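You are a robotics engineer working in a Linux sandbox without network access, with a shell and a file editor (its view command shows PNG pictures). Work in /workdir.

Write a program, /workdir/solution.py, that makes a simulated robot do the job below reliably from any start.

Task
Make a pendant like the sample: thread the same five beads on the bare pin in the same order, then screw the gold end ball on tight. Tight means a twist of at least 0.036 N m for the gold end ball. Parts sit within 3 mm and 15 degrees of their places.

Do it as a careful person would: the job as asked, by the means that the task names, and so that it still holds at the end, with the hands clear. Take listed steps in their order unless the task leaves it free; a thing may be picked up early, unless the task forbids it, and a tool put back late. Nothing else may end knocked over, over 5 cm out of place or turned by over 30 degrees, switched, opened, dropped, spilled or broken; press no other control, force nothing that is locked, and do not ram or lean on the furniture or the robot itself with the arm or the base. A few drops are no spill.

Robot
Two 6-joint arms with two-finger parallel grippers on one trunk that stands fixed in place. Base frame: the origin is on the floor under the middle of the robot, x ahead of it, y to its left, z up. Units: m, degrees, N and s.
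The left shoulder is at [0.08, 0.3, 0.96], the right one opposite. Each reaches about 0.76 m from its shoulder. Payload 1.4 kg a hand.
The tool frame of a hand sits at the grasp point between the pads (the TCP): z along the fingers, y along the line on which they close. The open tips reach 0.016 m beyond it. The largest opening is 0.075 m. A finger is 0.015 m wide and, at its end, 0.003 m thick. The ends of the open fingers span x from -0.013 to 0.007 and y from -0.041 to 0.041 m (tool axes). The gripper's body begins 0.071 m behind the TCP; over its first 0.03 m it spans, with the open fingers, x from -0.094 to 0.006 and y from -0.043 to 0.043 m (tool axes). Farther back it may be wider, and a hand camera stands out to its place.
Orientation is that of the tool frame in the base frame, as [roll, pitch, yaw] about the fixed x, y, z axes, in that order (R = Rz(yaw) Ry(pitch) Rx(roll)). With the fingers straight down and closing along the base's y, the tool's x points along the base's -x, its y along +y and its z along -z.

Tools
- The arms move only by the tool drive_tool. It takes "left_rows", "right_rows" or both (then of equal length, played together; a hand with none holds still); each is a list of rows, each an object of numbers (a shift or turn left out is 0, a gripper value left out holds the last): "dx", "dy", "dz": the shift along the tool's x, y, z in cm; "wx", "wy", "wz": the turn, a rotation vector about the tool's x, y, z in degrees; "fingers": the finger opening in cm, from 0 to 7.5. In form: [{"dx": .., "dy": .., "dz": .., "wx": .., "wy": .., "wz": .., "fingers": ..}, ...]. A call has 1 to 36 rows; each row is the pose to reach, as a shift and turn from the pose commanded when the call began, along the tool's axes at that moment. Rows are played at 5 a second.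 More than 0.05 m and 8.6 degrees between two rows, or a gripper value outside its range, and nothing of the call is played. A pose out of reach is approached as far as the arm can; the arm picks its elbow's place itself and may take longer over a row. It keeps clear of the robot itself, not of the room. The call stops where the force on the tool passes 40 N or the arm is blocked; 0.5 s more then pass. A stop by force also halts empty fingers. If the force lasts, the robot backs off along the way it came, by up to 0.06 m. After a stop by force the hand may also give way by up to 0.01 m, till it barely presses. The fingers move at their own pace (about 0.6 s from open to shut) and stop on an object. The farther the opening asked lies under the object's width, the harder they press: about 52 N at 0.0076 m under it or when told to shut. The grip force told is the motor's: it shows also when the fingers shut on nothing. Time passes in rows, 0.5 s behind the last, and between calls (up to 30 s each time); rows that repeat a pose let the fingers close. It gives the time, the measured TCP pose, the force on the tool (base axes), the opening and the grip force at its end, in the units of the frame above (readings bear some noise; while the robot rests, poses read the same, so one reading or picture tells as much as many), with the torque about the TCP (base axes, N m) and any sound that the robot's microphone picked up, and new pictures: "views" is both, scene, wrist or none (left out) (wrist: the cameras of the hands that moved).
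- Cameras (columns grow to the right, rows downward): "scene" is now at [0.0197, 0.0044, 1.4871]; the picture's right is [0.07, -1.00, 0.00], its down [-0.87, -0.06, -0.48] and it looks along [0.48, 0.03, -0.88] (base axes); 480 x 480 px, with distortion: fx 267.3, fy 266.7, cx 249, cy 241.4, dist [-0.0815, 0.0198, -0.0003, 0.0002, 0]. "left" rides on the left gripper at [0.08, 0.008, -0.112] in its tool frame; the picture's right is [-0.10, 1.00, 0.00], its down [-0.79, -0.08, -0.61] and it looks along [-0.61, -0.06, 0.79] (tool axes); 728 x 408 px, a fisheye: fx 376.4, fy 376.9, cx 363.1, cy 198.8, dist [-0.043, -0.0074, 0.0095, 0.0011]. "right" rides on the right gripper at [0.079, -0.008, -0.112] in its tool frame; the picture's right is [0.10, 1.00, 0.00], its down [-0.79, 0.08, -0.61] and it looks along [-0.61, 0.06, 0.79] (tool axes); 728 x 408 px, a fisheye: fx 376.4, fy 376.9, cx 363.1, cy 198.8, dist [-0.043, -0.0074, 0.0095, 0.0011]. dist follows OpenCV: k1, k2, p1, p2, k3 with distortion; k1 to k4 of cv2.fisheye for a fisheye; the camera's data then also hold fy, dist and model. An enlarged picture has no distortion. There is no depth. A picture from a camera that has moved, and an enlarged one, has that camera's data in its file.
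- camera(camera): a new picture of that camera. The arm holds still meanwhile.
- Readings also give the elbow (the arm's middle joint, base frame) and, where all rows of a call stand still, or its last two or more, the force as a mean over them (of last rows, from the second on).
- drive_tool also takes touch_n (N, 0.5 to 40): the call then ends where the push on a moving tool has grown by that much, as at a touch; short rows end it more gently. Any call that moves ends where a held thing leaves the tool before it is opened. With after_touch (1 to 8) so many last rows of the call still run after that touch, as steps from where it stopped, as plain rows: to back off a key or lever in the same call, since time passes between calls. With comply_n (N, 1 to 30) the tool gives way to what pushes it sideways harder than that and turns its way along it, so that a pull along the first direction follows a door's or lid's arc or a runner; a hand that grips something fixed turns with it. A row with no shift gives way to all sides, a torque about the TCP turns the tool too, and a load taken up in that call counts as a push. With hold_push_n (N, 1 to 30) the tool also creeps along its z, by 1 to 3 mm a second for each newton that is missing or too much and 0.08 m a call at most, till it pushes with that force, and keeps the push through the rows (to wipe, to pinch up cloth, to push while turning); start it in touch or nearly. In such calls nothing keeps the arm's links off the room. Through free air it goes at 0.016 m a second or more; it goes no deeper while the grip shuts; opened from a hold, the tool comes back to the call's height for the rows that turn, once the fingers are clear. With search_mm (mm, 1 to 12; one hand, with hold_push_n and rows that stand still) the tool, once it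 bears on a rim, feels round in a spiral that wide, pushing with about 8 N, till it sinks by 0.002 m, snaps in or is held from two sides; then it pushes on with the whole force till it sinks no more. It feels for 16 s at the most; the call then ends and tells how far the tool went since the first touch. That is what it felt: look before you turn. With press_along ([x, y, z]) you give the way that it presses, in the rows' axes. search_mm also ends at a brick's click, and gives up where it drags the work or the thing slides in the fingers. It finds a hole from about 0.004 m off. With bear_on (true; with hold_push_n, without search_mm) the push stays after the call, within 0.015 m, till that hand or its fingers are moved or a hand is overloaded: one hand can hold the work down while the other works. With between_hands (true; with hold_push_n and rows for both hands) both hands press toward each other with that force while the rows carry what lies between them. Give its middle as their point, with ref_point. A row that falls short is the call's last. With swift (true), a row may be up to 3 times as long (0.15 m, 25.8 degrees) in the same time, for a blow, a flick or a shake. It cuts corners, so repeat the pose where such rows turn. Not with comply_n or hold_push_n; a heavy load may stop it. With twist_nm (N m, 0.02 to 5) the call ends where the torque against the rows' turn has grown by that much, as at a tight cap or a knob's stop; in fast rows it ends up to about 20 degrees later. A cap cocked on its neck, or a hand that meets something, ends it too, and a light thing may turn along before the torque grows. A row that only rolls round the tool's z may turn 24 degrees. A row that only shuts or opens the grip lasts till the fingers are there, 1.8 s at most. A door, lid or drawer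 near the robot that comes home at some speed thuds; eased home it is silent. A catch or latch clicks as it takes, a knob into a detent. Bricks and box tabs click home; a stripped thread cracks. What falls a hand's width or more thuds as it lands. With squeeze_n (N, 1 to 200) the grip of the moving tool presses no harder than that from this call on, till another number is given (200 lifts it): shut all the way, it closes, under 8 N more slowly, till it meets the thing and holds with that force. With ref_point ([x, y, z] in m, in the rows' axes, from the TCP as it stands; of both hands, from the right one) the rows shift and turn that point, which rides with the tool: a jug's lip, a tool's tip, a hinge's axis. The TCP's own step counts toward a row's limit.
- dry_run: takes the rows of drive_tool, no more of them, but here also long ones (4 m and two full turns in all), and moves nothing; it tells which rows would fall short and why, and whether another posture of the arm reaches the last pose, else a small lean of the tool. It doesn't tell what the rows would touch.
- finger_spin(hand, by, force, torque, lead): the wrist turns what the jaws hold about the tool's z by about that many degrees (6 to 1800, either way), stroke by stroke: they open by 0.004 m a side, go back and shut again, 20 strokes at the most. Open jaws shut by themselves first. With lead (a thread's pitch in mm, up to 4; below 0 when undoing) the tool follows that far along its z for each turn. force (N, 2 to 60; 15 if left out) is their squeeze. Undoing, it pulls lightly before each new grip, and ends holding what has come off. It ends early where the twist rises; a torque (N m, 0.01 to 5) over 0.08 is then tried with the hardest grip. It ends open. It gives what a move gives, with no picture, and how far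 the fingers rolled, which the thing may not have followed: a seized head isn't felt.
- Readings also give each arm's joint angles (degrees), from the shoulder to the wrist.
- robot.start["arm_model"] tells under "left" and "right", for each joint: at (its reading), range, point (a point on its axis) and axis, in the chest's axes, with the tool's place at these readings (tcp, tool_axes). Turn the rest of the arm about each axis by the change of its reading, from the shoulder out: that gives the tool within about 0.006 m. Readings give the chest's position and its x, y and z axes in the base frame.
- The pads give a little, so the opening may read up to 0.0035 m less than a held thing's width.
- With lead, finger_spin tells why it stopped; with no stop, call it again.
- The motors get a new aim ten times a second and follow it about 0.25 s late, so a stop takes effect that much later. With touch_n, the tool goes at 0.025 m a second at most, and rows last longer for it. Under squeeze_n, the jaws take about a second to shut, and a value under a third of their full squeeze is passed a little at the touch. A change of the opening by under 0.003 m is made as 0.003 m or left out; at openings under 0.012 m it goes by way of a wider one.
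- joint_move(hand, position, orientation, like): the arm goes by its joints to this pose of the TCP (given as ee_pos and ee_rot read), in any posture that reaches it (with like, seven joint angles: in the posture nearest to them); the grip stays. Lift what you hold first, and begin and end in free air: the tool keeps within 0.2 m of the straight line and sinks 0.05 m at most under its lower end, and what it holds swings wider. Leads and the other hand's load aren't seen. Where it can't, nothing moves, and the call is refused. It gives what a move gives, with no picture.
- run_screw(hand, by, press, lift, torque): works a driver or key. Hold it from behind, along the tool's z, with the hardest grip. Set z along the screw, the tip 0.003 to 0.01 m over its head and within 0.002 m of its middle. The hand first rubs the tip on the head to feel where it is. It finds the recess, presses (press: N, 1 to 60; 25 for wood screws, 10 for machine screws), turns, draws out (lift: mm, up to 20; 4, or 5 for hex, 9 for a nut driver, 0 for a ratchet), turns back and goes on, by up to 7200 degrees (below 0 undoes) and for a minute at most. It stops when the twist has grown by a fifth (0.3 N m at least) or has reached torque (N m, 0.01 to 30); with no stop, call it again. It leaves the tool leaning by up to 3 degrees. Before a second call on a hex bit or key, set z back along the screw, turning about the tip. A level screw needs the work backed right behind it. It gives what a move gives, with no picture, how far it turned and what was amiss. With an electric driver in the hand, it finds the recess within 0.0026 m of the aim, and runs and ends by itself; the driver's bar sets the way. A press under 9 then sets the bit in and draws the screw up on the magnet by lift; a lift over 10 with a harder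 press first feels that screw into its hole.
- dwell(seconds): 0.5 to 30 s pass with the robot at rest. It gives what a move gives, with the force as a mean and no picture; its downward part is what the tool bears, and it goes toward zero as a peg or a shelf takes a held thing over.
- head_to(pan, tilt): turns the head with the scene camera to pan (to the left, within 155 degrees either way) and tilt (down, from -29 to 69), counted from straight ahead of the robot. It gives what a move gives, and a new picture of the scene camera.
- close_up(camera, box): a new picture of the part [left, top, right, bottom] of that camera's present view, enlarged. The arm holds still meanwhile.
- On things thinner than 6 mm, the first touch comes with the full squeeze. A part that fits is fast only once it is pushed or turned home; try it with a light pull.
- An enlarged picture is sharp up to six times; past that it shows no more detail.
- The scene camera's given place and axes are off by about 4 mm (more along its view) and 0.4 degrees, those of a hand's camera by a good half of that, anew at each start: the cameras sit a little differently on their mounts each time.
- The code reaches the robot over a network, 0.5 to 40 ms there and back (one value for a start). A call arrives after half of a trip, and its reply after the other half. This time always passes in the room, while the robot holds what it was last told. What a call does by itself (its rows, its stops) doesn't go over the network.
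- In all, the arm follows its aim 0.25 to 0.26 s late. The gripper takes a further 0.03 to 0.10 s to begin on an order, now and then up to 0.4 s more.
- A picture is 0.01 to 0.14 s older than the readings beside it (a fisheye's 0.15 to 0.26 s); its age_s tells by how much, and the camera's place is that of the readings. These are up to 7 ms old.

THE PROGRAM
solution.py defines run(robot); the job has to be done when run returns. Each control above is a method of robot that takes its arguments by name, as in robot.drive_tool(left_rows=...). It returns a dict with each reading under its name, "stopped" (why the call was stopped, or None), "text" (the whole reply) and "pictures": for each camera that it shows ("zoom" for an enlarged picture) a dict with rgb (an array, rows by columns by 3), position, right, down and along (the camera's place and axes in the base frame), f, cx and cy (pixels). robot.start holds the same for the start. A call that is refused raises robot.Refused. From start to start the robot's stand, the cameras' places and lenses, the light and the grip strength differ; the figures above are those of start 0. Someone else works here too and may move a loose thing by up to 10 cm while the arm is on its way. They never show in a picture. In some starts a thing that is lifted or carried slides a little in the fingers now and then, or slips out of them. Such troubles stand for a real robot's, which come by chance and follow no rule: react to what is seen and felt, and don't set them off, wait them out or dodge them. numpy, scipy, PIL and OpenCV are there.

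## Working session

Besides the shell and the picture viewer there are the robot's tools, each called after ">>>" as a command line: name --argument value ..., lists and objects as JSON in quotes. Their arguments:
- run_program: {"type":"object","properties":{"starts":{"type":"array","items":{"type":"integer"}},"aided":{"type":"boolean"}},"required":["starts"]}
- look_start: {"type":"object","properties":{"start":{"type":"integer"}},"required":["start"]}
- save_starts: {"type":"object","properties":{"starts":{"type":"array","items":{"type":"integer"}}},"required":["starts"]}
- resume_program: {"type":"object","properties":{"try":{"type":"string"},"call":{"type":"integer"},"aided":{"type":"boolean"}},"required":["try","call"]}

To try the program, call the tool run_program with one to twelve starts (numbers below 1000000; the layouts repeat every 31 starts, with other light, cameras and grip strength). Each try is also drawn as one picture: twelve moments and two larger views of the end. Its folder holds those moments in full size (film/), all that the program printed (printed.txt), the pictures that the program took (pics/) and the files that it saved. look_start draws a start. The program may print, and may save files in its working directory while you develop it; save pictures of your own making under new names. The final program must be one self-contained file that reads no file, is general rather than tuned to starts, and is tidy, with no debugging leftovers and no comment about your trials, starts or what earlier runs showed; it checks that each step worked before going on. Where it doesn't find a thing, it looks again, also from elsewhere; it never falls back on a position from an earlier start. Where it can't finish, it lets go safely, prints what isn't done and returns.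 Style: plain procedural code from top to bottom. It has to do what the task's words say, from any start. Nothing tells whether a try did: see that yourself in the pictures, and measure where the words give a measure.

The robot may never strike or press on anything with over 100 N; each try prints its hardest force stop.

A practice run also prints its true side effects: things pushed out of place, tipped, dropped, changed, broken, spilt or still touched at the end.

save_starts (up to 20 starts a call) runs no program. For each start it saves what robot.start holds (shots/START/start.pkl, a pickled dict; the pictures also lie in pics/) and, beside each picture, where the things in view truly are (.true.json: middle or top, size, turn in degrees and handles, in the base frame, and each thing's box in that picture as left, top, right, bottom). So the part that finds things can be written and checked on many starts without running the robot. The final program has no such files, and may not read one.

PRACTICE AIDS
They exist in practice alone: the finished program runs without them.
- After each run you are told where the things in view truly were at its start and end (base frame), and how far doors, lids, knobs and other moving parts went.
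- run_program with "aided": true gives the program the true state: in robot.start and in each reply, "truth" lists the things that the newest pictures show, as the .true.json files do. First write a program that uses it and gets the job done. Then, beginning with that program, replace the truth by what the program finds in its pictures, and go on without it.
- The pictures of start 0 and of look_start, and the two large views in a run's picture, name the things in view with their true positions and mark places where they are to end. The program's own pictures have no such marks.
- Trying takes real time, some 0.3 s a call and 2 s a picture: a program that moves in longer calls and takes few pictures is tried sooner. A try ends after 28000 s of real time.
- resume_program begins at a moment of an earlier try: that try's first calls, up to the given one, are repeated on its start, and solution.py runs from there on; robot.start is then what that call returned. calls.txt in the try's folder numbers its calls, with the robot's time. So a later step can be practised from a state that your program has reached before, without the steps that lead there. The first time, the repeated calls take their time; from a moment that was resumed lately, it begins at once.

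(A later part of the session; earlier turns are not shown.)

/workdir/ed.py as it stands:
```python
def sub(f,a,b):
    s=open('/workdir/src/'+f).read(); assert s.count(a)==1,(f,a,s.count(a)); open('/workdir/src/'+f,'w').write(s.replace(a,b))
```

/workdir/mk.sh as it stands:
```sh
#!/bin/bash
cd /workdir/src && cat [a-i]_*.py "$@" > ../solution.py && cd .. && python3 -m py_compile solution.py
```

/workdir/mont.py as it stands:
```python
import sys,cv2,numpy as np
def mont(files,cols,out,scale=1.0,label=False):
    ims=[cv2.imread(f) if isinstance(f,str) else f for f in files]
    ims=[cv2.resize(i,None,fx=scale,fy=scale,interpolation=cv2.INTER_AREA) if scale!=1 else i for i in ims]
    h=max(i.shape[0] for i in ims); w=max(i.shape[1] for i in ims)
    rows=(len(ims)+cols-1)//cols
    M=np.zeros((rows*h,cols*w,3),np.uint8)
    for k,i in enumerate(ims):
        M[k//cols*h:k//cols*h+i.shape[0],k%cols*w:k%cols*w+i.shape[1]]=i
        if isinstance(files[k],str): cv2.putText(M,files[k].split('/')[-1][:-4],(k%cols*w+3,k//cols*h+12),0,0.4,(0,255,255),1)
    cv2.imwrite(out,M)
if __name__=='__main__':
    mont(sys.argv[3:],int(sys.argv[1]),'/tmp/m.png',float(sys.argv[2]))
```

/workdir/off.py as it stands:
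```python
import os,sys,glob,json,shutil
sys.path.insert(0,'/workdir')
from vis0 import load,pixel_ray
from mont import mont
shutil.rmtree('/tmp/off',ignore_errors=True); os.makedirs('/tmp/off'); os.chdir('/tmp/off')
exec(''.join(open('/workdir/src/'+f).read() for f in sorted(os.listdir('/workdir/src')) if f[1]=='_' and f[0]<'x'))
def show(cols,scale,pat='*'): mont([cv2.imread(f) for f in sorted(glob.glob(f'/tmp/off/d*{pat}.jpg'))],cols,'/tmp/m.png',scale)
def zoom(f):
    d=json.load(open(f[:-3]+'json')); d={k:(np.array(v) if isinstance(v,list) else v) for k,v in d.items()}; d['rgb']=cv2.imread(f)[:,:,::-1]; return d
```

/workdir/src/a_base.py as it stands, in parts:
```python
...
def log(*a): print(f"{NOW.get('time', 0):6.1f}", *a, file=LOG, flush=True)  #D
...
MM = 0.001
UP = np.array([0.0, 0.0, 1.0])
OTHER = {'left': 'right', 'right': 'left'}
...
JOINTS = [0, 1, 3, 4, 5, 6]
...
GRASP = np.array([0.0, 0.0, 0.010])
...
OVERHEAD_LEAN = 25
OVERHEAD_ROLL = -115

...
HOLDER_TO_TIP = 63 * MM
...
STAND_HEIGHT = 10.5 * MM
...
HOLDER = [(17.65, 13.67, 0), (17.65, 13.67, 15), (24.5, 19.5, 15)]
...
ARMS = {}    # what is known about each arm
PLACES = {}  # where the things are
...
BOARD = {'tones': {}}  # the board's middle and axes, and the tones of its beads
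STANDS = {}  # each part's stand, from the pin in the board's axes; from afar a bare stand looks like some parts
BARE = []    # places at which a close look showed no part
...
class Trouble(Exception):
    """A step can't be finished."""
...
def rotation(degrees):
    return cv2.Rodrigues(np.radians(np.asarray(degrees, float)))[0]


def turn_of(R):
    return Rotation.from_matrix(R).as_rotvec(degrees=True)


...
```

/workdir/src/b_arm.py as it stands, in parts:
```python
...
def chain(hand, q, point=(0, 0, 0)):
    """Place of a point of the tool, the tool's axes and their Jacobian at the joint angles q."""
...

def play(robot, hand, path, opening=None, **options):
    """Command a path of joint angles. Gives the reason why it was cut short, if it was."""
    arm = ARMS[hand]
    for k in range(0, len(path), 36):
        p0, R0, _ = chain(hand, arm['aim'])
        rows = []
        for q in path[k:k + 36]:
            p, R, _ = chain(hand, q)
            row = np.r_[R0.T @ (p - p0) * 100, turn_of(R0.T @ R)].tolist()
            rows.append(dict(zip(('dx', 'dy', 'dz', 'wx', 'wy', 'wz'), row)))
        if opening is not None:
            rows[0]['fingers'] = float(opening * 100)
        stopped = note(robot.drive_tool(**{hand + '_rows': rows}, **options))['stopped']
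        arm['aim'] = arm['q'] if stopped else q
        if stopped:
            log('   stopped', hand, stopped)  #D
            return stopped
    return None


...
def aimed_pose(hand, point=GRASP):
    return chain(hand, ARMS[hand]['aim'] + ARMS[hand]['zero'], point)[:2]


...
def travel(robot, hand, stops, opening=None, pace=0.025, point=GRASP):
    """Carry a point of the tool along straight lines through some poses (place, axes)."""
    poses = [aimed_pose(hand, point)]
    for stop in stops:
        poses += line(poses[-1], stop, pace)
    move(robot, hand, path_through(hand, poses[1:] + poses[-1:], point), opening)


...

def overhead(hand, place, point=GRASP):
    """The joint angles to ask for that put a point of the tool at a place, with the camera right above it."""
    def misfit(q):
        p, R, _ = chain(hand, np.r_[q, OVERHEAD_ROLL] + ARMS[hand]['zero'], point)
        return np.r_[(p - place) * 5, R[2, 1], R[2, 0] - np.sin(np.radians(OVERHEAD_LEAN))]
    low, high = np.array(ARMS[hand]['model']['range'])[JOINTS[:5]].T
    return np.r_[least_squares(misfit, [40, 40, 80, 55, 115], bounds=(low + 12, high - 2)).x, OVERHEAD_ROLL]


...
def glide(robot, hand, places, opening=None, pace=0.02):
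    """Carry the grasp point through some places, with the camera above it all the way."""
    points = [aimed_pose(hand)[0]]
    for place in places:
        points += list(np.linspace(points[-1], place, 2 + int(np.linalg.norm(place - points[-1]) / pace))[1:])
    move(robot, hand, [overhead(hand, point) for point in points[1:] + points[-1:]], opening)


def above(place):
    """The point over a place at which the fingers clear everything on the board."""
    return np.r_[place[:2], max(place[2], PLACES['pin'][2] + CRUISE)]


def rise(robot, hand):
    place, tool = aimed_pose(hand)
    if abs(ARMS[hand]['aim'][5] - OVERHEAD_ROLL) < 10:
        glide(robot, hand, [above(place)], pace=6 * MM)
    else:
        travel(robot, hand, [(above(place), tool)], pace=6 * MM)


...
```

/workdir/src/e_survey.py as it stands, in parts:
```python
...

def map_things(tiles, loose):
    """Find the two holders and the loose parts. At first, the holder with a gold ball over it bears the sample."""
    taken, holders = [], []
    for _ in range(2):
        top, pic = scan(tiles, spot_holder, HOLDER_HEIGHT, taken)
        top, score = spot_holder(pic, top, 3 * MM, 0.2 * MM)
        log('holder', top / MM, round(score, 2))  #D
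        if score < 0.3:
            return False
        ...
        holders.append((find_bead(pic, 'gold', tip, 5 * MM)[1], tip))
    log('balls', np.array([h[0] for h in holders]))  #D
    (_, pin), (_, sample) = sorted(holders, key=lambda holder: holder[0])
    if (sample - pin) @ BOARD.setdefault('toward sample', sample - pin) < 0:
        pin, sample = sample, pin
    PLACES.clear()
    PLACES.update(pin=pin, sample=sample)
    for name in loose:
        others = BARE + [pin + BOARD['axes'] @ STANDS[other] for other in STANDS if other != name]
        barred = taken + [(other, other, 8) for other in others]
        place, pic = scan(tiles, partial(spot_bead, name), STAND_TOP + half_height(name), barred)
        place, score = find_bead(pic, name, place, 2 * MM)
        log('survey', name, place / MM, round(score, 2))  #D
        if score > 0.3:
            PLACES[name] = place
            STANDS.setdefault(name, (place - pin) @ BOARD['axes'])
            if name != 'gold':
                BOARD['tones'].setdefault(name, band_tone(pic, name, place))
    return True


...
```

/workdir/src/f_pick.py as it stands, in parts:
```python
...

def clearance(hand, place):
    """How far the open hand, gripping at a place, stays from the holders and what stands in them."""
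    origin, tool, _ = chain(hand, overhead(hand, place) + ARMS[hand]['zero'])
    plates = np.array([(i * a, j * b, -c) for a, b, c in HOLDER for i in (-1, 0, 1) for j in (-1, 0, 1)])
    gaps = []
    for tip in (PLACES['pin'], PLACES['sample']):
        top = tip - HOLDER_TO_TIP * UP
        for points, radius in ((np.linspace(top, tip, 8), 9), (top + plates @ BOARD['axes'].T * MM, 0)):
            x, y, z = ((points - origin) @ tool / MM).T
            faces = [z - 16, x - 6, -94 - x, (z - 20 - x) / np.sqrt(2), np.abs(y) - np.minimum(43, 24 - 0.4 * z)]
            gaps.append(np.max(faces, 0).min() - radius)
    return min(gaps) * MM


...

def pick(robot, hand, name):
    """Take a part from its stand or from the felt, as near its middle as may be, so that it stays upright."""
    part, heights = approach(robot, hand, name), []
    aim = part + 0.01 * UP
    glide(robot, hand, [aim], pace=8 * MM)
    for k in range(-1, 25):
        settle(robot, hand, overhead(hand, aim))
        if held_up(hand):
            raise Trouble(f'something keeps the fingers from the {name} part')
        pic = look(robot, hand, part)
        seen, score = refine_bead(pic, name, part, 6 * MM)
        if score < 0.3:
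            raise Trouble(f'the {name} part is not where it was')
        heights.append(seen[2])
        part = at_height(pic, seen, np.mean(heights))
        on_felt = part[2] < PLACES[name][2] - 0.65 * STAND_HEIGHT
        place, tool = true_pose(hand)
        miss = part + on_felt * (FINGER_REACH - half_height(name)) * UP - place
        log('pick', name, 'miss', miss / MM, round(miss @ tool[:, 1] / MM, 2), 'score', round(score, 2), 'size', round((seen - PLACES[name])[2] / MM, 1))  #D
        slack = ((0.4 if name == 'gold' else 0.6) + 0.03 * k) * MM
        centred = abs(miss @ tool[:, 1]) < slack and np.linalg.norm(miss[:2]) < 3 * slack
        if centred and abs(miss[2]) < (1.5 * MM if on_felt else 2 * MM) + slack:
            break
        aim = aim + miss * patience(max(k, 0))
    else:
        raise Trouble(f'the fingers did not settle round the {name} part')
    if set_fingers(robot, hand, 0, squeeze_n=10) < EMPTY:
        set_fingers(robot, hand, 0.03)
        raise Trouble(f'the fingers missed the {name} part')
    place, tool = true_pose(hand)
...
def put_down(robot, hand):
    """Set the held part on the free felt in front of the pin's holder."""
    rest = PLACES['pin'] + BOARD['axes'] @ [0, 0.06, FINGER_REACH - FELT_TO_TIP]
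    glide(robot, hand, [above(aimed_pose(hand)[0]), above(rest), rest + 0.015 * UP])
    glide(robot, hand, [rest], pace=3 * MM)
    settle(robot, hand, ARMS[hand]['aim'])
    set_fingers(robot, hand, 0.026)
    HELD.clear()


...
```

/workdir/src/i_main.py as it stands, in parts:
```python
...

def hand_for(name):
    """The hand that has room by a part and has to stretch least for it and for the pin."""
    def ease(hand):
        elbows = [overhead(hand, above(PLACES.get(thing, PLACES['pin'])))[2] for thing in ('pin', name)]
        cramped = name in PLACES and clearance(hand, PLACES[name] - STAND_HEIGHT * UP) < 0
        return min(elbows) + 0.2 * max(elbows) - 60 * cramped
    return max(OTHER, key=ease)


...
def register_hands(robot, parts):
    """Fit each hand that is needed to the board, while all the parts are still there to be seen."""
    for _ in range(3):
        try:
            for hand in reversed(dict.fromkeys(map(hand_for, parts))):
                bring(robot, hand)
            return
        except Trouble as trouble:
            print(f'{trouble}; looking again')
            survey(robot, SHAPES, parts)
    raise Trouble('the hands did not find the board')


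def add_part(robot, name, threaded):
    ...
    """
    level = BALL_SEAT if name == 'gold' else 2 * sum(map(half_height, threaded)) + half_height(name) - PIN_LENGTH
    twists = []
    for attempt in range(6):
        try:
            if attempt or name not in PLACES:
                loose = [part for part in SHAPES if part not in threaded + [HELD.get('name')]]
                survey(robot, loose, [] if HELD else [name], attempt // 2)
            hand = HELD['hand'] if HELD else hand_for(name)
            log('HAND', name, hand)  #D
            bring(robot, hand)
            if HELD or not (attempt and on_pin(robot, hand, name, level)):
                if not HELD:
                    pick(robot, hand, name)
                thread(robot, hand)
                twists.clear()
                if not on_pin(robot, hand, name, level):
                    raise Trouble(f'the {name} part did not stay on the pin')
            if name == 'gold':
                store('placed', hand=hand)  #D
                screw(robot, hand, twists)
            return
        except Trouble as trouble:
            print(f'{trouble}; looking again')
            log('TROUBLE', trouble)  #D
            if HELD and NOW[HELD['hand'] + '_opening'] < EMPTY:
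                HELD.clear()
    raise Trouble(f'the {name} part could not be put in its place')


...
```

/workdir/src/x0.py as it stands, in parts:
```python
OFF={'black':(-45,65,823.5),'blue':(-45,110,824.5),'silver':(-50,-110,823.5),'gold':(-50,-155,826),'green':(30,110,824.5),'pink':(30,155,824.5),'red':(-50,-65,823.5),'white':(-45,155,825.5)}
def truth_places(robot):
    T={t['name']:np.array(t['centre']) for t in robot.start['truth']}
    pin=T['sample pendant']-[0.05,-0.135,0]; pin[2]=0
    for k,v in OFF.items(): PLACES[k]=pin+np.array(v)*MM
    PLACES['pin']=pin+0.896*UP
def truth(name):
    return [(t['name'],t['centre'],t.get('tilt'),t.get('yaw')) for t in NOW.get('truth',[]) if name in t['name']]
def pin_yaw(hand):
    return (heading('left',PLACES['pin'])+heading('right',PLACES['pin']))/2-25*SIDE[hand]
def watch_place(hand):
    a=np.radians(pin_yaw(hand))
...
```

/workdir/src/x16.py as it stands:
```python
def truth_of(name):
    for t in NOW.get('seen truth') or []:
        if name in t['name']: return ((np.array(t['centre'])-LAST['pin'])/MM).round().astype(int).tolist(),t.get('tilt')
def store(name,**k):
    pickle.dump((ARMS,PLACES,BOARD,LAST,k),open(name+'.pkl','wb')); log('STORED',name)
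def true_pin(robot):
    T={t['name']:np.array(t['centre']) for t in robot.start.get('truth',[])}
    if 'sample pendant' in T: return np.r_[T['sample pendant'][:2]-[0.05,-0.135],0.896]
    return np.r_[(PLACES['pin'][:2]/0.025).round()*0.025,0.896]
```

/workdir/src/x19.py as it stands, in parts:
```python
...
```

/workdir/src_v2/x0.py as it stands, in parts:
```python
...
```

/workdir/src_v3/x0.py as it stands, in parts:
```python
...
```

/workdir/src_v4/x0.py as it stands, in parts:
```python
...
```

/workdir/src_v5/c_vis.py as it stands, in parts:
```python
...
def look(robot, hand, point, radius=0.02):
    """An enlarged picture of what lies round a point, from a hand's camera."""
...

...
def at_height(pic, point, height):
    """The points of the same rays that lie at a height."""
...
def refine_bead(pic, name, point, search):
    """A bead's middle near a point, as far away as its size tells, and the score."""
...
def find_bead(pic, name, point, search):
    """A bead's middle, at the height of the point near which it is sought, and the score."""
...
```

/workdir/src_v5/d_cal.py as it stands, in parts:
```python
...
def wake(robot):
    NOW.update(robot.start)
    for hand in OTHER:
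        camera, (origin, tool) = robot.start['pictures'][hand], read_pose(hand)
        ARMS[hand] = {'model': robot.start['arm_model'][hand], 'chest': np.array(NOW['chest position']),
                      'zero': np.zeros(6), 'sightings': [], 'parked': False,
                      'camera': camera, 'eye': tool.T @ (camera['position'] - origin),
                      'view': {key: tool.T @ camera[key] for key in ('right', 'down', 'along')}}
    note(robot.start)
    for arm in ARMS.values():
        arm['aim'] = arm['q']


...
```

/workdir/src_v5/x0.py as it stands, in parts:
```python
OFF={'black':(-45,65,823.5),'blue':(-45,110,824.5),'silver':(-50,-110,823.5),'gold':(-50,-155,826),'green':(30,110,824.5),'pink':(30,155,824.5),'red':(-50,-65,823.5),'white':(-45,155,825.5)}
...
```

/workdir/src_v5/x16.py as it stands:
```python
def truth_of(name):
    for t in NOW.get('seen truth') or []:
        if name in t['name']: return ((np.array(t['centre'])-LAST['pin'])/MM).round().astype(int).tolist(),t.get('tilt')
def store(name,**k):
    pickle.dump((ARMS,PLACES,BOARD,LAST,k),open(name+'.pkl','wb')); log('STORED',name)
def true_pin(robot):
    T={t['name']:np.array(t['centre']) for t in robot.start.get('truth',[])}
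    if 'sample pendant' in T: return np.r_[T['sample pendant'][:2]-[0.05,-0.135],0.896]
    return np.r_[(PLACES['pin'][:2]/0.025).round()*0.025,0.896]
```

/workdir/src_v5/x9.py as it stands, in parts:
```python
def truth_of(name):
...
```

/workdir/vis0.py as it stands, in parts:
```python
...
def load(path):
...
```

```bash
cd /workdir; cat > t_roll.py <<'EOF'
exec(open('/workdir/off.py').read())
class R: pass
r=R(); r.start=pickle.load(open('/workdir/shots/0/start.pkl','rb')); wake(r)
exec(open('/workdir/src/x0.py').read())
print(np.array(ARMS['left']['model']['range'])[JOINTS].tolist())
for xy in ((425,0),(525,0),(425,-150),(375,-50)):
  for h,off in (('left',(20,130)),('right',(-30,-130)),('right',(20,130))):
    place=np.r_[np.add(xy,off),816]*MM; out=[]
    for roll in (-115,-90,-65,-40,40,65,90,115):
        OVERHEAD_ROLL=roll
        q=overhead(h,place); p,t,_=chain(h,q,GRASP)
        out.append(f'{roll}:{np.degrees(np.arctan2(-t[1,0],-t[0,0])):.0f}(e{np.linalg.norm(p-place)/MM:.0f} l{np.degrees(np.arcsin(t[2,0])):.0f} y{np.degrees(np.arcsin(t[2,1])):.0f})')
    print(xy,h[0],off,' '.join(out))
EOF
python3 t_roll.py
```

```text
[[-148.0, 173.0], [-88.0, 118.0], [2.0, 175.0], [-88.0, 88.0], [2.0, 178.0], [-118.0, 118.0]]
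(425, 0) l (20, 130) -115:-151(e0 l25 y-0) -90:-130(e0 l25 y-0) -65:-105(e0 l25 y0) -40:-77(e3 l24 y1) 40:29(e3 l24 y-1) 65:58(e0 l25 y-0) 90:82(e0 l25 y0) 115:104(e0 l25 y0)
(425, 0) r (-30, -130) -115:156(e0 l25 y-0) -90:135(e0 l25 y0) -65:110(e0 l25 y0) -40:82(e0 l25 y-0) 40:-28(e0 l25 y0) 65:-56(e0 l25 y-0) 90:-81(e0 l25 y-0) 115:-102(e0 l25 y-0)
(425, 0) r (20, 130) -115:172(e0 l25 y-0) -90:148(e16 l26 y-5) -65:122(e43 l22 y-13) -40:96(e65 l11 y-16) 40:1(e65 l11 y16) 65:-26(e43 l22 y13) 90:-52(e16 l26 y5) 115:-75(e0 l25 y0)
(525, 0) l (20, 130) -115:-144(e0 l25 y0) -90:-122(e0 l25 y0) -65:-97(e13 l24 y4) -40:-69(e36 l17 y10) 40:30(e36 l17 y-10) 65:58(e13 l24 y-4) 90:84(e0 l25 y-0) 115:105(e0 l25 y-0)
(525, 0) r (-30, -130) -115:147(e0 l25 y0) -90:126(e0 l25 y-0) -65:101(e0 l25 y-0) -40:73(e18 l21 y-6) 40:-30(e18 l21 y6) 65:-59(e0 l25 y0) 90:-83(e0 l25 y0) 115:-105(e0 l25 y-0)
(525, 0) r (20, 130) -115:161(e22 l28 y-6) -90:136(e48 l26 y-15) -65:111(e74 l16 y-23) -40:88(e92 l2 y-23) 40:-5(e92 l2 y23) 65:-28(e74 l16 y23) 90:-52(e49 l26 y15) 115:-78(e22 l28 y6)
(425, -150) l (20, 130) -115:-165(e0 l25 y-0) -90:-143(e0 l25 y0) -65:-118(e8 l25 y3) -40:-90(e30 l18 y9) 40:10(e30 l18 y-9) 65:39(e8 l25 y-3) 90:63(e0 l25 y-0) 115:85(e0 l25 y0)
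(425, -150) r (-30, -130) -115:135(e0 l25 y0) -90:113(e0 l25 y0) -65:89(e0 l25 y0) -40:60(e0 l25 y-0) 40:-53(e0 l25 y0) 65:-82(e0 l25 y-0) 90:-107(e0 l25 y-0) 115:-128(e0 l25 y-0)
(425, -150) r (20, 130) -115:162(e0 l25 y-0) -90:140(e0 l25 y-0) -65:116(e0 l25 y-0) -40:87(e21 l20 y-7) 40:-15(e21 l20 y7) 65:-44(e0 l25 y0) 90:-68(e0 l25 y-0) 115:-90(e0 l25 y-0)
(375, -50) l (20, 130) -115:-161(e0 l25 y-0) -90:-140(e0 l25 y-0) -65:-116(e0 l25 y0) -40:-87(e0 l25 y0) 40:21(e0 l25 y-0) 65:49(e0 l25 y-0) 90:73(e0 l25 y0) 115:95(e0 l25 y0)
(375, -50) r (-30, -130) -115:156(e0 l25 y0) -90:135(e0 l25 y0) -65:110(e0 l25 y-0) -40:80(e0 l25 y-0) 40:-35(e0 l25 y-0) 65:-64(e0 l25 y-0) 90:-89(e0 l25 y-0) 115:-110(e0 l25 y0)
(375, -50) r (20, 130) -115:173(e0 l25 y-0) -90:152(e0 l25 y-0) -65:127(e10 l24 y-3) -40:98(e33 l17 y-10) 40:-1(e33 l17 y10) 65:-30(e10 l24 y3) 90:-54(e0 l25 y0) 115:-76(e0 l25 y0)
```

```bash
cd /workdir; rm -rf src_v6; cp -r src src_v6; cat > /tmp/e.py <<'EOF'
import sys; sys.path.insert(0,'/workdir')
from ed import sub
sub('a_base.py','OVERHEAD_ROLL = -115','OVERHEAD_ROLLS = (-115, -90, -65)')
sub('b_arm.py','''def play(robot, hand, path, opening=None, **options):
    """Command a path of joint angles. Gives the reason why it was cut short, if it was."""
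    arm = ARMS[hand]
''','''def in_rows(hand, path):
    """A path of joint angles, with more of them wherever a step is too long for one row."""
    steps = [ARMS[hand]['aim']]
    for q in path:
        (p0, R0, _), (p, R, _) = chain(hand, steps[-1]), chain(hand, q)
        count = 1 + int(max(np.linalg.norm(p - p0) / 0.04, np.linalg.norm(turn_of(R0.T @ R)) / 7))
        steps += list(np.linspace(steps[-1], q, count + 1)[1:])
    return steps[1:]


def play(robot, hand, path, opening=None, **options):
    """Command a path of joint angles. Gives the reason why it was cut short, if it was."""
    arm, path = ARMS[hand], in_rows(hand, path)
''')
sub('b_arm.py','''def overhead(hand, place, point=GRASP):
    """The joint angles to ask for that put a point of the tool at a place, with the camera right above it."""
    def misfit(q):
        p, R, _ = chain(hand, np.r_[q, OVERHEAD_ROLL] + ARMS[hand]['zero'], point)
''','''def overhead(hand, place, point=GRASP, roll=None):
    """The joint angles to ask for that put a point of the tool at a place, with the camera right above it."""
    roll = roll or ARMS[hand]['roll']

    def misfit(q):
        p, R, _ = chain(hand, np.r_[q, roll] + ARMS[hand]['zero'], point)
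''')
sub('b_arm.py','high - 2)).x, OVERHEAD_ROLL]','high - 2)).x, roll]')
sub('b_arm.py','''    place, tool = aimed_pose(hand)
    if abs(ARMS[hand]['aim'][5] - OVERHEAD_ROLL) < 10:
        glide(robot, hand, [above(place)], pace=6 * MM)
    else:
        travel(robot, hand, [(above(place), tool)], pace=6 * MM)
''','''    """Go straight up till the hand is clear; from there on its wrist has the usual roll."""
    place, tool = aimed_pose(hand)
    if abs(ARMS[hand]['aim'][5] - ARMS[hand]['roll']) < 10:
        glide(robot, hand, [above(place)], pace=6 * MM)
    else:
        travel(robot, hand, [(above(place), tool)], pace=6 * MM)
    ARMS[hand]['roll'] = OVERHEAD_ROLLS[0]
''')
sub('d_cal.py',"'sightings': [], 'parked': False,","'sightings': [], 'parked': False, 'roll': OVERHEAD_ROLLS[0],")
sub('e_survey.py','''            PLACES[name] = place
            STANDS.setdefault(name, (place - pin) @ BOARD['axes'])
''','''            STANDS.setdefault(name, (place - pin) @ BOARD['axes'])
            fallen = np.linalg.norm((place - stand_of(name))[:2]) > 8 * MM
            PLACES[name] = at_height(pic, place, place[2] - fallen * STAND_HEIGHT)
''')
sub('e_survey.py','''        others = BARE + [pin + BOARD['axes'] @ STANDS[other] for other in STANDS if other != name]
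''','''        others = BARE + [stand_of(other) for other in STANDS if other != name]
''')
sub('e_survey.py','''def map_things(''','''def stand_of(name):
    """Where the middle of a part is while it sits on its stand."""
    return PLACES['pin'] + BOARD['axes'] @ STANDS[name]


def on_felt(name):
    return PLACES[name][2] < stand_of(name)[2] - STAND_HEIGHT / 2


def map_things(''')
s=open('/workdir/src/f_pick.py').read()
i,j=s.index('def clearance('),s.index('def pick(')
s=s[:i]+'''def clearance(hand, roll, name, place):
    """How far the open hand, sent to a place for a part, stays from the holders and from the cores of small things."""
    origin, tool, _ = chain(hand, overhead(hand, place, roll=roll) + ARMS[hand]['zero'])
    if np.linalg.norm(origin + tool @ GRASP - place) > 2 * MM:
        return -1
    posts = [stand_of(other) - 6 * MM * UP for other in STANDS if other != name or on_felt(name)]
    things = [(posts + [PLACES[other] for other in STANDS if other != name and other in PLACES], 1)]
    plates = np.array([(i * a, j * b, -c) for a, b, c in HOLDER for i in (-1, 0, 1) for j in (-1, 0, 1)])
    for tip in (PLACES['pin'], PLACES['sample']):
        top = tip - HOLDER_TO_TIP * UP
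        things += [(np.linspace(top, tip, 8), 9), (top + plates @ BOARD['axes'].T * MM, 0)]
    gaps = []
    for points, radius in things:
        x, y, z = ((points - origin) @ tool / MM).T
        faces = [z - 16, x - 6, -94 - x, (z - 20 - x) / np.sqrt(2), np.abs(y) - np.minimum(43, 24 - 0.4 * z)]
        gaps.append(np.max(faces, 0).min() - radius)
    return min(gaps) * MM


def roomiest(hand, name):
    """The room that a hand has by a part on the felt, counted up to what is plenty, and the wrist's roll for it."""
    rooms = [min(clearance(hand, roll, name, PLACES[name]), 10 * MM) for roll in OVERHEAD_ROLLS]
    log('room', name, hand, np.array(rooms) / MM)  #D
    return max(rooms), OVERHEAD_ROLLS[np.argmax(rooms)]


def approach(robot, hand, name):
    """Look down on a loose part from close by. Gives its middle."""
    if name not in PLACES:
        raise Trouble(f'the {name} part is nowhere on the board')
    place = PLACES[name]
    glide(robot, hand, [above(aimed_pose(hand)[0]), above(place)], 0.03)
    if on_felt(name):
        room, ARMS[hand]['roll'] = roomiest(hand, name)
        if room < -2 * MM:
            raise Trouble(f'the fingers have no room by the {name} part')
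    glide(robot, hand, [place + 0.035 * UP])
    pic = look(robot, hand, place, 0.034)
    seen, score = find_bead(pic, name, place, 20 * MM)
    log('first', name, round(score, 2), 'vs map', (seen - place)[:2] / MM, truth_of(name))  #D
    if score < 0.3:
        BARE.append(place)
        raise Trouble(f'the {name} part is not where it was')
    return refine_bead(pic, name, seen, 1 * MM)[0]


'''+s[j:]
open('/workdir/src/f_pick.py','w').write(s)
sub('f_pick.py','''        on_felt = part[2] < PLACES[name][2] - 0.65 * STAND_HEIGHT
''','')
sub('f_pick.py','miss = part + on_felt * (','miss = part + on_felt(name) * (')
sub('f_pick.py','(1.5 * MM if on_felt else 2 * MM)','(1.5 if on_felt(name) else 2) * MM')
sub('f_pick.py','''    glide(robot, hand, [above(aimed_pose(hand)[0]), above(rest), rest + 0.015 * UP])
''','''    rise(robot, hand)
    glide(robot, hand, [above(rest), rest + 0.015 * UP])
''')
sub('i_main.py','''    """The hand that has room by a part and has to stretch least for it and for the pin."""
    def ease(hand):
        elbows = [overhead(hand, above(PLACES.get(thing, PLACES['pin'])))[2] for thing in ('pin', name)]
        cramped = name in PLACES and clearance(hand, PLACES[name] - STAND_HEIGHT * UP) < 0
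        return min(elbows) + 0.2 * max(elbows) - 60 * cramped
    return max(OTHER, key=ease)
''','''    """Of some hands, the one that has room by a part and has to stretch least for it and for the pin."""
    def ease(hand):
        elbows = [overhead(hand, above(PLACES.get(thing, PLACES['pin'])))[2] for thing in ('pin', name)]
        room = roomiest(hand, name)[0] if name in PLACES and on_felt(name) else 0
        return min(elbows) + 0.2 * max(elbows) + 6 * room / MM
    return max(hands, key=ease)
''')
sub('i_main.py','def hand_for(name):','def hand_for(name, hands):')
sub('i_main.py','reversed(dict.fromkeys(map(hand_for, parts)))','reversed(dict.fromkeys(hand_for(name, OTHER) for name in parts))')
sub('i_main.py',"else hand_for(name)\n","else hand_for(name, [hand for hand in OTHER if ARMS[hand]['sightings']])\n")
sub('i_main.py','''        except Trouble as trouble:
            print(f'{trouble}; looking again')
            log('TROUBLE\'''','''        except (Trouble, robot.Refused) as trouble:
            print(f'{trouble}; looking again')
            log('TROUBLE\'''')
EOF
python3 /tmp/e.py; grep -n OVERHEAD_ROLL src/[a-i]*.py; cat > t_room.py <<'EOF'
exec(open('/workdir/off.py').read())
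class R: pass
r=R(); r.start=pickle.load(open('/workdir/shots/0/start.pkl','rb')); wake(r)
exec(open('/workdir/src/x0.py').read())
BOARD['axes']=rotation([0,0,90]); xy=(425,0)
PLACES['pin']=pin=np.r_[xy,896]*MM; PLACES['sample']=pin+[.05,-.135,0]
for n in OFF: PLACES[n]=np.r_[xy,0]*MM+np.array(OFF[n])*MM; STANDS[n]=(PLACES[n]-pin)@BOARD['axes']
for dx in range(60,-81,-20):
    row=[]
    for dy in range(168,-169,-24):
        PLACES['green']=pin+np.array([dx,dy,-82])*MM; rs=[roomiest(h,'green') for h in OTHER]; k=np.argmax([a for a,b in rs])
        row.append(f'{rs[k][0]/MM:3.0f}'+'lr'[k]+str(OVERHEAD_ROLLS.index(rs[k][1])))
    print(f'{dx:4d}',' '.join(row))
PLACES['green']=pin+np.array([24,128,-82])*MM; print([roomiest(h,'green') for h in OTHER])
for h in OTHER:
    q0=overhead(h,above(pin)); q1=overhead(h,above(pin),roll=-65)
    print(np.array([chain(h,q0+(q1-q0)*s,GRASP)[0]-above(pin) for s in np.linspace(0,1,5)])/MM, np.array(in_rows(h,[q0,q1])).shape)
EOF
python3 t_room.py
```

```text
src/a_base.py:43:OVERHEAD_ROLLS = (-115, -90, -65)
src/b_arm.py:173:    ARMS[hand]['roll'] = OVERHEAD_ROLLS[0]
src/d_cal.py:10:                      'zero': np.zeros(6), 'sightings': [], 'parked': False, 'roll': OVERHEAD_ROLLS[0],
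src/f_pick.py:31:    rooms = [min(clearance(hand, roll, name, PLACES[name]), 10 * MM) for roll in OVERHEAD_ROLLS]
src/f_pick.py:33:    return max(rooms), OVERHEAD_ROLLS[np.argmax(rooms)]
  60   0l2   1l2  -2l0   1l0   1r0   7r0  -0r1 -12r1  -0l1   7l0   2l0  -4r0 -18r0 -17r2 -24r0
  40 -12l1  -2l2  -8l0  -6l0   9r0   9r1  -8r1 -23r1  -8l1   9l1  10l0  -5r0  -8r1  -8l0  -9r0
  20  -4l0   7l0   3r0   7l0   8r1   5r1  -9r1 -21r1  -9l1   6l1  10l1   8r0   3l0   3l0  -1r0
   0   5l2   1l1  -3l0   1l1  -1r1  -1r0  -8r1 -14l0  -8l1   1l0   1l1   3r1  -0r0   3r1   4r2
 -20  -7l2  -4l1  -7r1  -4l1  -8l2  -4l0  -4l0  -4r0  -4r0  -4r0  -6r2  -2r1  -3r2  -1r1  -3r2
 -40  -9r0  -5l0  -5r1  -5l0  -7r1   6l2  10r0  10l0  10l0   3r2  -9l1  -6r2 -10l1  -5r2 -11l0
 -60   9r0  10l0  10r1  10l0   9r1  10l0  10l0  10l0  10l0  10r1   5l1   7r0   6l1   8r0   4l0
 -80  10l0  10l0  10l0  10l0  10l0  10l0  10l0  10l0  10l0  10l0  10l0  10l0  10l0  10l0  10l0
[(np.float64(-0.004555276905068009), -115), (np.float64(0.0027912937330453963), -115)]
[[ 0.    0.   -0.  ]
 [ 2.84 -0.13 -0.94]
 [ 2.27  1.1  -2.58]
 [-1.56  3.5  -4.83]
 [-8.43  6.93 -7.62]] (31, 6)
[[ 0.   -0.   -0.  ]
 [ 2.86  0.14 -0.93]
 [ 2.3  -1.08 -2.58]
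 [-1.53 -3.47 -4.82]
 [-8.4  -6.9  -7.59]] (31, 6)
```

```bash
cd /workdir; cat > /tmp/e.py <<'EOF'
import sys; sys.path.insert(0,'/workdir')
from ed import sub
sub('f_pick.py','''    """How far the open hand, sent to a place for a part, stays from the holders and from the cores of small things."""
''','''    """How far the open hand, sent to a place for a part, stays from other things; small ones may be brushed."""
''')
sub('f_pick.py','and other in PLACES], 1)]','and other in PLACES], -5)]')
sub('f_pick.py','PLACES[name]), 10 * MM) for','PLACES[name]), 15 * MM) for')
sub('f_pick.py','if room < -2 * MM:','if room < 0:')
EOF
python3 /tmp/e.py; ./mk.sh x16.py x19.py
```

```text
(no output)
```

>>> run_program --starts '[0,7,1]' --aided true

```text
start 0: the program ran to its end; ended at 586 s after 332 calls; force stops 0; side effects: none; picture: runs/042_start0/film.png
truly, at the start (base frame, m): green glass bead middle [0.455, 0.11, 0.824], turned -90.0 degrees; fluted silver bead middle [0.375, -0.11, 0.823], turned -90.0 degrees; white pearl bead middle [0.38, 0.155, 0.825], turned -90.0 degrees; pink glass bead middle [0.455, 0.155, 0.824], turned -90.0 degrees; black glass bead middle [0.38, 0.065, 0.823], turned -90.0 degrees; gold end ball middle [0.375, -0.155, 0.826], turned -90.0 degrees; sample pendant middle [0.475, -0.135, 0.861], turned -90.0 degrees; blue glass bead middle [0.38, 0.11, 0.824], turned -90.0 degrees; packing drawer middle [0.503, 0.25, 0.699], slid to 0.0 (shut 0.0, open 0.28); red glass bead middle [0.375, -0.065, 0.823], turned -90.0 degrees; terminal enter key middle [0.601, -0.174, 0.827], slid to -0.0 (shut 0.0, open 0.002); terminal zero key middle [0.601, -0.15, 0.827], slid to -0.0 (shut 0.0, open 0.002); terminal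 nine key middle [0.622, -0.174, 0.827], slid to -0.0 (shut 0.0, open 0.002); terminal clear key middle [0.601, -0.126, 0.827], slid to -0.0 (shut 0.0, open 0.002); terminal eight key middle [0.622, -0.15, 0.827], slid to -0.0 (shut 0.0, open 0.002); terminal six key middle [0.643, -0.174, 0.827], slid to -0.0 (shut 0.0, open 0.002)
truly, at the end (base frame, m): green glass bead middle [0.425, -0.001, 0.841], turned -97.0 degrees; fluted silver bead middle [0.424, -0.001, 0.851], turned -87.0 degrees; white pearl bead middle [0.424, 0.001, 0.862], turned -114.0 degrees; pink glass bead middle [0.448, 0.127, 0.814], turned -93.0 degrees; black glass bead middle [0.379, 0.065, 0.823], turned -90.0 degrees; gold end ball middle [0.375, -0.155, 0.826], turned -90.0 degrees; sample pendant middle [0.475, -0.135, 0.861], turned -90.0 degrees; blue glass bead middle [0.379, 0.11, 0.824], turned -90.0 degrees; packing drawer middle [0.503, 0.25, 0.699], slid to 0.0 (shut 0.0, open 0.28); red glass bead middle [0.374, -0.065, 0.823], turned -90.0 degrees; terminal enter key middle [0.601, -0.174, 0.827], slid to -0.0 (shut 0.0, open 0.002); terminal zero key middle [0.601, -0.15, 0.827], slid to -0.0 (shut 0.0, open 0.002); terminal nine key middle [0.622, -0.174, 0.827], slid to -0.0 (shut 0.0, open 0.002); terminal eight key middle [0.622, -0.15, 0.827], slid to -0.0 (shut 0.0, open 0.002); terminal six key middle [0.643, -0.174, 0.827], slid to -0.0 (shut 0.0, open 0.002); terminal clear key middle [0.601, -0.126, 0.827], slid to -0.0 (shut 0.0, open 0.002)
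truly, parts that move: packing drawer slides from 0 (shut) to 280 (open) mm: 0 at the start, 0 to 0 on the way, 0 at the end; terminal enter key slides from 0 (shut) to 2 (open) mm: -0 at the start, -0 to -0 on the way, -0 at the end; terminal zero key slides from 0 (shut) to 2 (open) mm: -0 at the start, -0 to -0 on the way, -0 at the end; terminal nine key slides from 0 (shut) to 2 (open) mm: -0 at the start, -0 to -0 on the way, -0 at the end; terminal clear key slides from 0 (shut) to 2 (open) mm: -0 at the start, -0 to -0 on the way, -0 at the end; terminal eight key slides from 0 (shut) to 2 (open) mm: -0 at the start, -0 to -0 on the way, -0 at the end; terminal six key slides from 0 (shut) to 2 (open) mm: -0 at the start, -0 to -0 on the way, -0 at the end; terminal seven key slides from 0 (shut) to 2 (open) mm: -0 at the start, -0 to -0 on the way, -0 at the end
injected while held; looking again
injected after release; looking again
injected put_down; looking again
the pink part is not in the fingers; looking again
something keeps the fingers from the pink part; looking again
something keeps the fingers from the pink part; looking again
something keeps the fingers from the pink part; looking again
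something keeps the fingers from the pink part; looking again
something keeps the fingers from the pink part; looking again
Not done: the pink part could not be put in its place.
Still to be put in place: pink, black, gold end ball.

start 7: the program ran to its end; ended at 549 s after 287 calls; force stops 0; side effects: none; picture: runs/042_start7/film.png
truly, at the start (base frame, m): green glass bead middle [0.555, 0.11, 0.824], turned -90.0 degrees; fluted silver bead middle [0.475, -0.11, 0.823], turned -90.0 degrees; white pearl bead middle [0.48, 0.155, 0.825], turned -90.0 degrees; pink glass bead middle [0.555, 0.155, 0.824], turned -90.0 degrees; black glass bead middle [0.48, 0.065, 0.823], turned -90.0 degrees; gold end ball middle [0.475, -0.155, 0.826], turned -90.0 degrees; blue glass bead middle [0.48, 0.11, 0.824], turned -90.0 degrees; sample pendant middle [0.575, -0.135, 0.861], turned -90.0 degrees; red glass bead middle [0.475, -0.065, 0.823], turned -90.0 degrees; packing drawer middle [0.603, 0.25, 0.699], slid to 0.0 (shut 0.0, open 0.28); bare pendant pin middle [0.525, 0.0, 0.857], turned -90.0 degrees; bead board middle [0.525, 0.0, 0.816], turned -90.0 degrees; terminal enter key middle [0.701, -0.174, 0.827], slid to -0.0 (shut 0.0, open 0.002); terminal zero key middle [0.701, -0.15, 0.827], slid to -0.0 (shut 0.0, open 0.002); terminal clear key middle [0.701, -0.126, 0.827], slid to -0.0 (shut 0.0, open 0.002); terminal eight key middle [0.722, -0.15, 0.827], slid to -0.0 (shut 0.0, open 0.002)
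truly, at the end (base frame, m): green glass bead middle [0.526, 0.0, 0.841], turned -97.0 degrees; fluted silver bead middle [0.525, 0.001, 0.851], turned -88.0 degrees; white pearl bead middle [0.526, 0.0, 0.862], turned -112.0 degrees; pink glass bead middle [0.549, 0.126, 0.814], turned -93.0 degrees; black glass bead middle [0.48, 0.065, 0.823], turned -90.0 degrees; gold end ball middle [0.475, -0.155, 0.826], turned -90.0 degrees; blue glass bead middle [0.48, 0.11, 0.824], turned -90.0 degrees; sample pendant middle [0.575, -0.135, 0.861], turned -90.0 degrees; red glass bead middle [0.475, -0.065, 0.823], turned -90.0 degrees; packing drawer middle [0.603, 0.25, 0.699], slid to 0.0 (shut 0.0, open 0.28)
truly, parts that move: packing drawer slides from 0 (shut) to 280 (open) mm: 0 at the start, 0 to 0 on the way, 0 at the end; terminal enter key slides from 0 (shut) to 2 (open) mm: -0 at the start, -0 to -0 on the way, -0 at the end; terminal zero key slides from 0 (shut) to 2 (open) mm: -0 at the start, -0 to -0 on the way, -0 at the end; terminal clear key slides from 0 (shut) to 2 (open) mm: -0 at the start, -0 to -0 on the way, -0 at the end; terminal eight key slides from 0 (shut) to 2 (open) mm: -0 at the start, -0 to -0 on the way, -0 at the end; terminal six key slides from 0 (shut) to 2 (open) mm: -0 at the start, -0 to -0 on the way, -0 at the end; terminal seven key slides from 0 (shut) to 2 (open) mm: -0 at the start, -0 to -0 on the way, -0 at the end; pink ring box lid turns from 0 (shut) to 100 (open) degrees: -0 at the start, -0 to -0 on the way, -0 at the end
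injected while held; looking again
injected after release; looking again
injected put_down; looking again
the pink part is not in the fingers; looking again
the fingers have no room by the pink part; looking again
the fingers have no room by the pink part; looking again
the fingers have no room by the pink part; looking again
the fingers have no room by the pink part; looking again
the fingers have no room by the pink part; looking again
Not done: the pink part could not be put in its place.
Still to be put in place: pink, black, gold end ball.

start 1: the program ran to its end; ended at 1045 s after 654 calls; force stops 0; side effects: none; picture: runs/042_start1/film.png
truly, at the start (base frame, m): green glass bead middle [0.505, 0.16, 0.824], turned -90.0 degrees; fluted silver bead middle [0.425, -0.06, 0.823], turned -90.0 degrees; white pearl bead middle [0.43, 0.205, 0.825], turned -90.0 degrees; pink glass bead middle [0.505, 0.205, 0.824], turned -90.0 degrees; black glass bead middle [0.43, 0.115, 0.823], turned -90.0 degrees; gold end ball middle [0.425, -0.105, 0.826], turned -90.0 degrees; blue glass bead middle [0.43, 0.16, 0.824], turned -90.0 degrees; packing drawer middle [0.553, 0.3, 0.699], slid to 0.0 (shut 0.0, open 0.28); sample pendant middle [0.525, -0.085, 0.861], turned -90.0 degrees; bare pendant pin middle [0.475, 0.05, 0.857], turned -90.0 degrees; bead board middle [0.475, 0.05, 0.816], turned -90.0 degrees; red glass bead middle [0.425, -0.015, 0.823], turned -90.0 degrees; terminal enter key middle [0.651, -0.124, 0.827], slid to -0.0 (shut 0.0, open 0.002); terminal zero key middle [0.651, -0.1, 0.827], slid to -0.0 (shut 0.0, open 0.002); terminal nine key middle [0.672, -0.124, 0.827], slid to -0.0 (shut 0.0, open 0.002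); terminal clear key middle [0.651, -0.076, 0.827], slid to -0.0 (shut 0.0, open 0.002)
truly, at the end (base frame, m): green glass bead middle [0.475, 0.05, 0.841], turned -109.0 degrees; fluted silver bead middle [0.475, 0.05, 0.851], turned -96.0 degrees; white pearl bead middle [0.475, 0.05, 0.862], turned -108.0 degrees; pink glass bead middle [0.475, 0.05, 0.874], turned -119.0 degrees; black glass bead middle [0.475, 0.05, 0.884], turned -99.0 degrees; gold end ball middle [0.475, 0.05, 0.895], turned -158.0 degrees; blue glass bead middle [0.43, 0.16, 0.824], turned -90.0 degrees; packing drawer middle [0.553, 0.3, 0.699], slid to 0.0 (shut 0.0, open 0.28); sample pendant middle [0.525, -0.085, 0.861], turned -90.0 degrees; bare pendant pin middle [0.475, 0.05, 0.857], turned -92.0 degrees; bead board middle [0.475, 0.05, 0.816], turned -90.0 degrees; red glass bead middle [0.425, -0.014, 0.823], turned -90.0 degrees
truly, parts that move: packing drawer slides from 0 (shut) to 280 (open) mm: 0 at the start, 0 to 0 on the way, 0 at the end; terminal enter key slides from 0 (shut) to 2 (open) mm: -0 at the start, -0 to -0 on the way, -0 at the end; terminal zero key slides from 0 (shut) to 2 (open) mm: -0 at the start, -0 to -0 on the way, -0 at the end; terminal nine key slides from 0 (shut) to 2 (open) mm: -0 at the start, -0 to -0 on the way, -0 at the end; terminal clear key slides from 0 (shut) to 2 (open) mm: -0 at the start, -0 to -0 on the way, -0 at the end; terminal eight key slides from 0 (shut) to 2 (open) mm: -0 at the start, -0 to -0 on the way, -0 at the end; terminal six key slides from 0 (shut) to 2 (open) mm: -0 at the start, -0 to -0 on the way, -0 at the end; terminal seven key slides from 0 (shut) to 2 (open) mm: -0 at the start, -0 to -0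 on the way, -0 at the end
injected put_down; looking again
the silver part is not in the fingers; looking again
injected while held; looking again
injected after release; looking again
injected put_down; looking again
injected put_down; looking again
injected in screwing; looking again
Done: green, silver, white, pink, black and the gold ball, screwed tight.
```

```bash
cd /workdir; for s in 0 7; do grep -E "room|pick pink|first pink|HAND pink|survey pink" runs/042_start$s/dbg.txt | sed -n 12,36p | cut -c1-150; echo; done; python3 - <<'EOF'
import glob,os,cv2
from mont import mont
d='runs/042_start0/pics'
z=sorted(glob.glob(d+'/*_zoom.png'),key=lambda f:int(os.path.basename(f).split('_')[0]))
ims=[cv2.imread(f) for f in z[-4:]]; print(z[-4:],ims[0].shape)
mont([cv2.resize(i,(400,400)) for i in ims[1:]],3,'/tmp/m.png',1.0)
EOF
```

```text
 370.9 pick pink miss [ -0.69  -2.14 -10.43] 1.39 score 0.63 size -4.3
 373.6 pick pink miss [-1.24  0.79  0.35] -1.34 score 0.76 size -2.8
 376.2 pick pink miss [ 2.54 -3.18  2.38] 4.04 score 0.71 size -2.8
 378.9 pick pink miss [ 0.31  1.12 -0.07] -0.76 score 0.77 size -2.6
 381.5 pick pink miss [-1.02  0.77 -1.57] -1.21 score 0.75 size -2.4
 384.2 pick pink miss [-0.65  1.32  0.03] -1.46 score 0.77 size -3.0
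 386.8 pick pink miss [ 1.57 -0.45  0.92] 1.25 score 0.77 size -3.0
 389.4 pick pink miss [-0.85  0.9  -0.96] -1.22 score 0.75 size -3.0
 392.1 pick pink miss [ 0.13 -0.08  0.61] 0.14 score 0.79 size -3.0
 416.1 survey pink [440.71 121.53 826.99] 0.76
 416.1 room pink left [  0.42  -2.99 -20.76]
 416.1 room pink right [    8.88 -1000.   -1000.  ]
 416.1 HAND pink left
 430.3 room pink left [  0.42  -2.99 -20.76]
 431.9 first pink 0.84 vs map [-1.58 -1.29] ([24, 127, -82], 0)
 436.3 pick pink miss [ -4.05   0.47 -10.22] -2.6 score 0.79 size -1.8
 449.1 survey pink [439.93 121.38 829.09] 0.74
 449.1 room pink left [  0.48  -3.01 -20.78]
 449.1 room pink right [    8.94 -1000.   -1000.  ]
 449.1 HAND pink left
 466.1 room pink left [  0.48  -3.01 -20.78]
 467.7 first pink 0.84 vs map [-0.44 -1.32] ([24, 127, -82], 0)
 472.1 pick pink miss [ -3.64   0.14 -10.32] -2.1 score 0.77 size -3.8
 484.8 survey pink [440.03 121.56 828.47] 0.74
 484.8 room pink left [  0.52  -3.01 -20.75]

 396.3 pick pink miss [  0.48  -1.35 -11.53] 1.33 score 0.68 size -3.5
 399.0 pick pink miss [ 1.08 -1.47  1.48] 1.82 score 0.79 size -2.0
 401.8 pick pink miss [ 0.08  0.29 -0.17] -0.17 score 0.79 size -2.1
 427.6 survey pink [537.45 130.42 824.89] 0.69
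 427.6 room pink left [   -0.71    -5.23 -1000.  ]
 427.6 room pink right [-1000. -1000. -1000.]
 427.6 HAND pink left
 442.9 room pink left [   -0.71    -5.23 -1000.  ]
 442.9 TROUBLE the fingers have no room by the pink part
 450.7 survey pink [538.46 130.3  826.75] 0.69
 450.7 room pink left [   -0.66    -5.38 -1000.  ]
 450.7 room pink right [-1000. -1000. -1000.]
 450.7 HAND pink left
 465.8 room pink left [   -0.66    -5.38 -1000.  ]
 465.8 TROUBLE the fingers have no room by the pink part
 473.3 survey pink [538.46 130.3  826.75] 0.69
 473.3 room pink left [   -0.66    -5.38 -1000.  ]
 473.3 room pink right [-1000. -1000. -1000.]
 473.3 HAND pink left
 491.1 room pink left [   -0.66    -5.38 -1000.  ]
 491.1 TROUBLE the fingers have no room by the pink part
 499.2 survey pink [535.4  129.65 824.89] 0.67
 499.2 room pink left [   -0.52    -4.51 -1000.  ]
 499.2 room pink right [-1000. -1000. -1000.]
 499.2 HAND pink left

['runs/042_start0/pics/360_zoom.png', 'runs/042_start0/pics/362_zoom.png', 'runs/042_start0/pics/365_zoom.png', 'runs/042_start0/pics/368_zoom.png'] (480, 480, 3)
```

View /tmp/m.png

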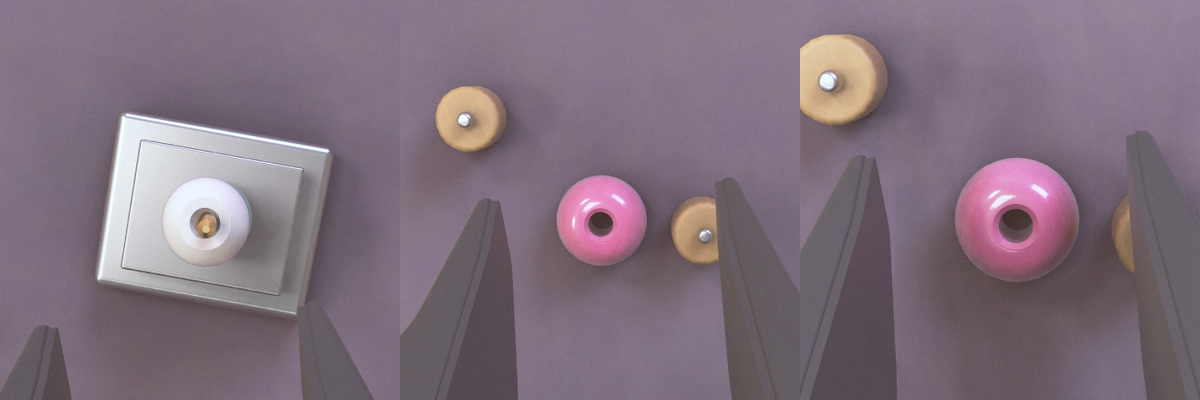

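```bash
cd /workdir; python3 - <<'EOF'
import sys; sys.path.insert(0,'/workdir')
from ed import sub
sub('i_main.py','6 * room / MM','20 * room / MM')
EOF
./mk.sh x16.py
python3 -c "print([(s,s%31) for s in (310,404,498,592,686,780,874,968,1062,2157,3087,4031)])"
```

```text
[(310, 0), (404, 1), (498, 2), (592, 3), (686, 4), (780, 5), (874, 6), (968, 7), (1062, 8), (2157, 18), (3087, 18), (4031, 1)]
```

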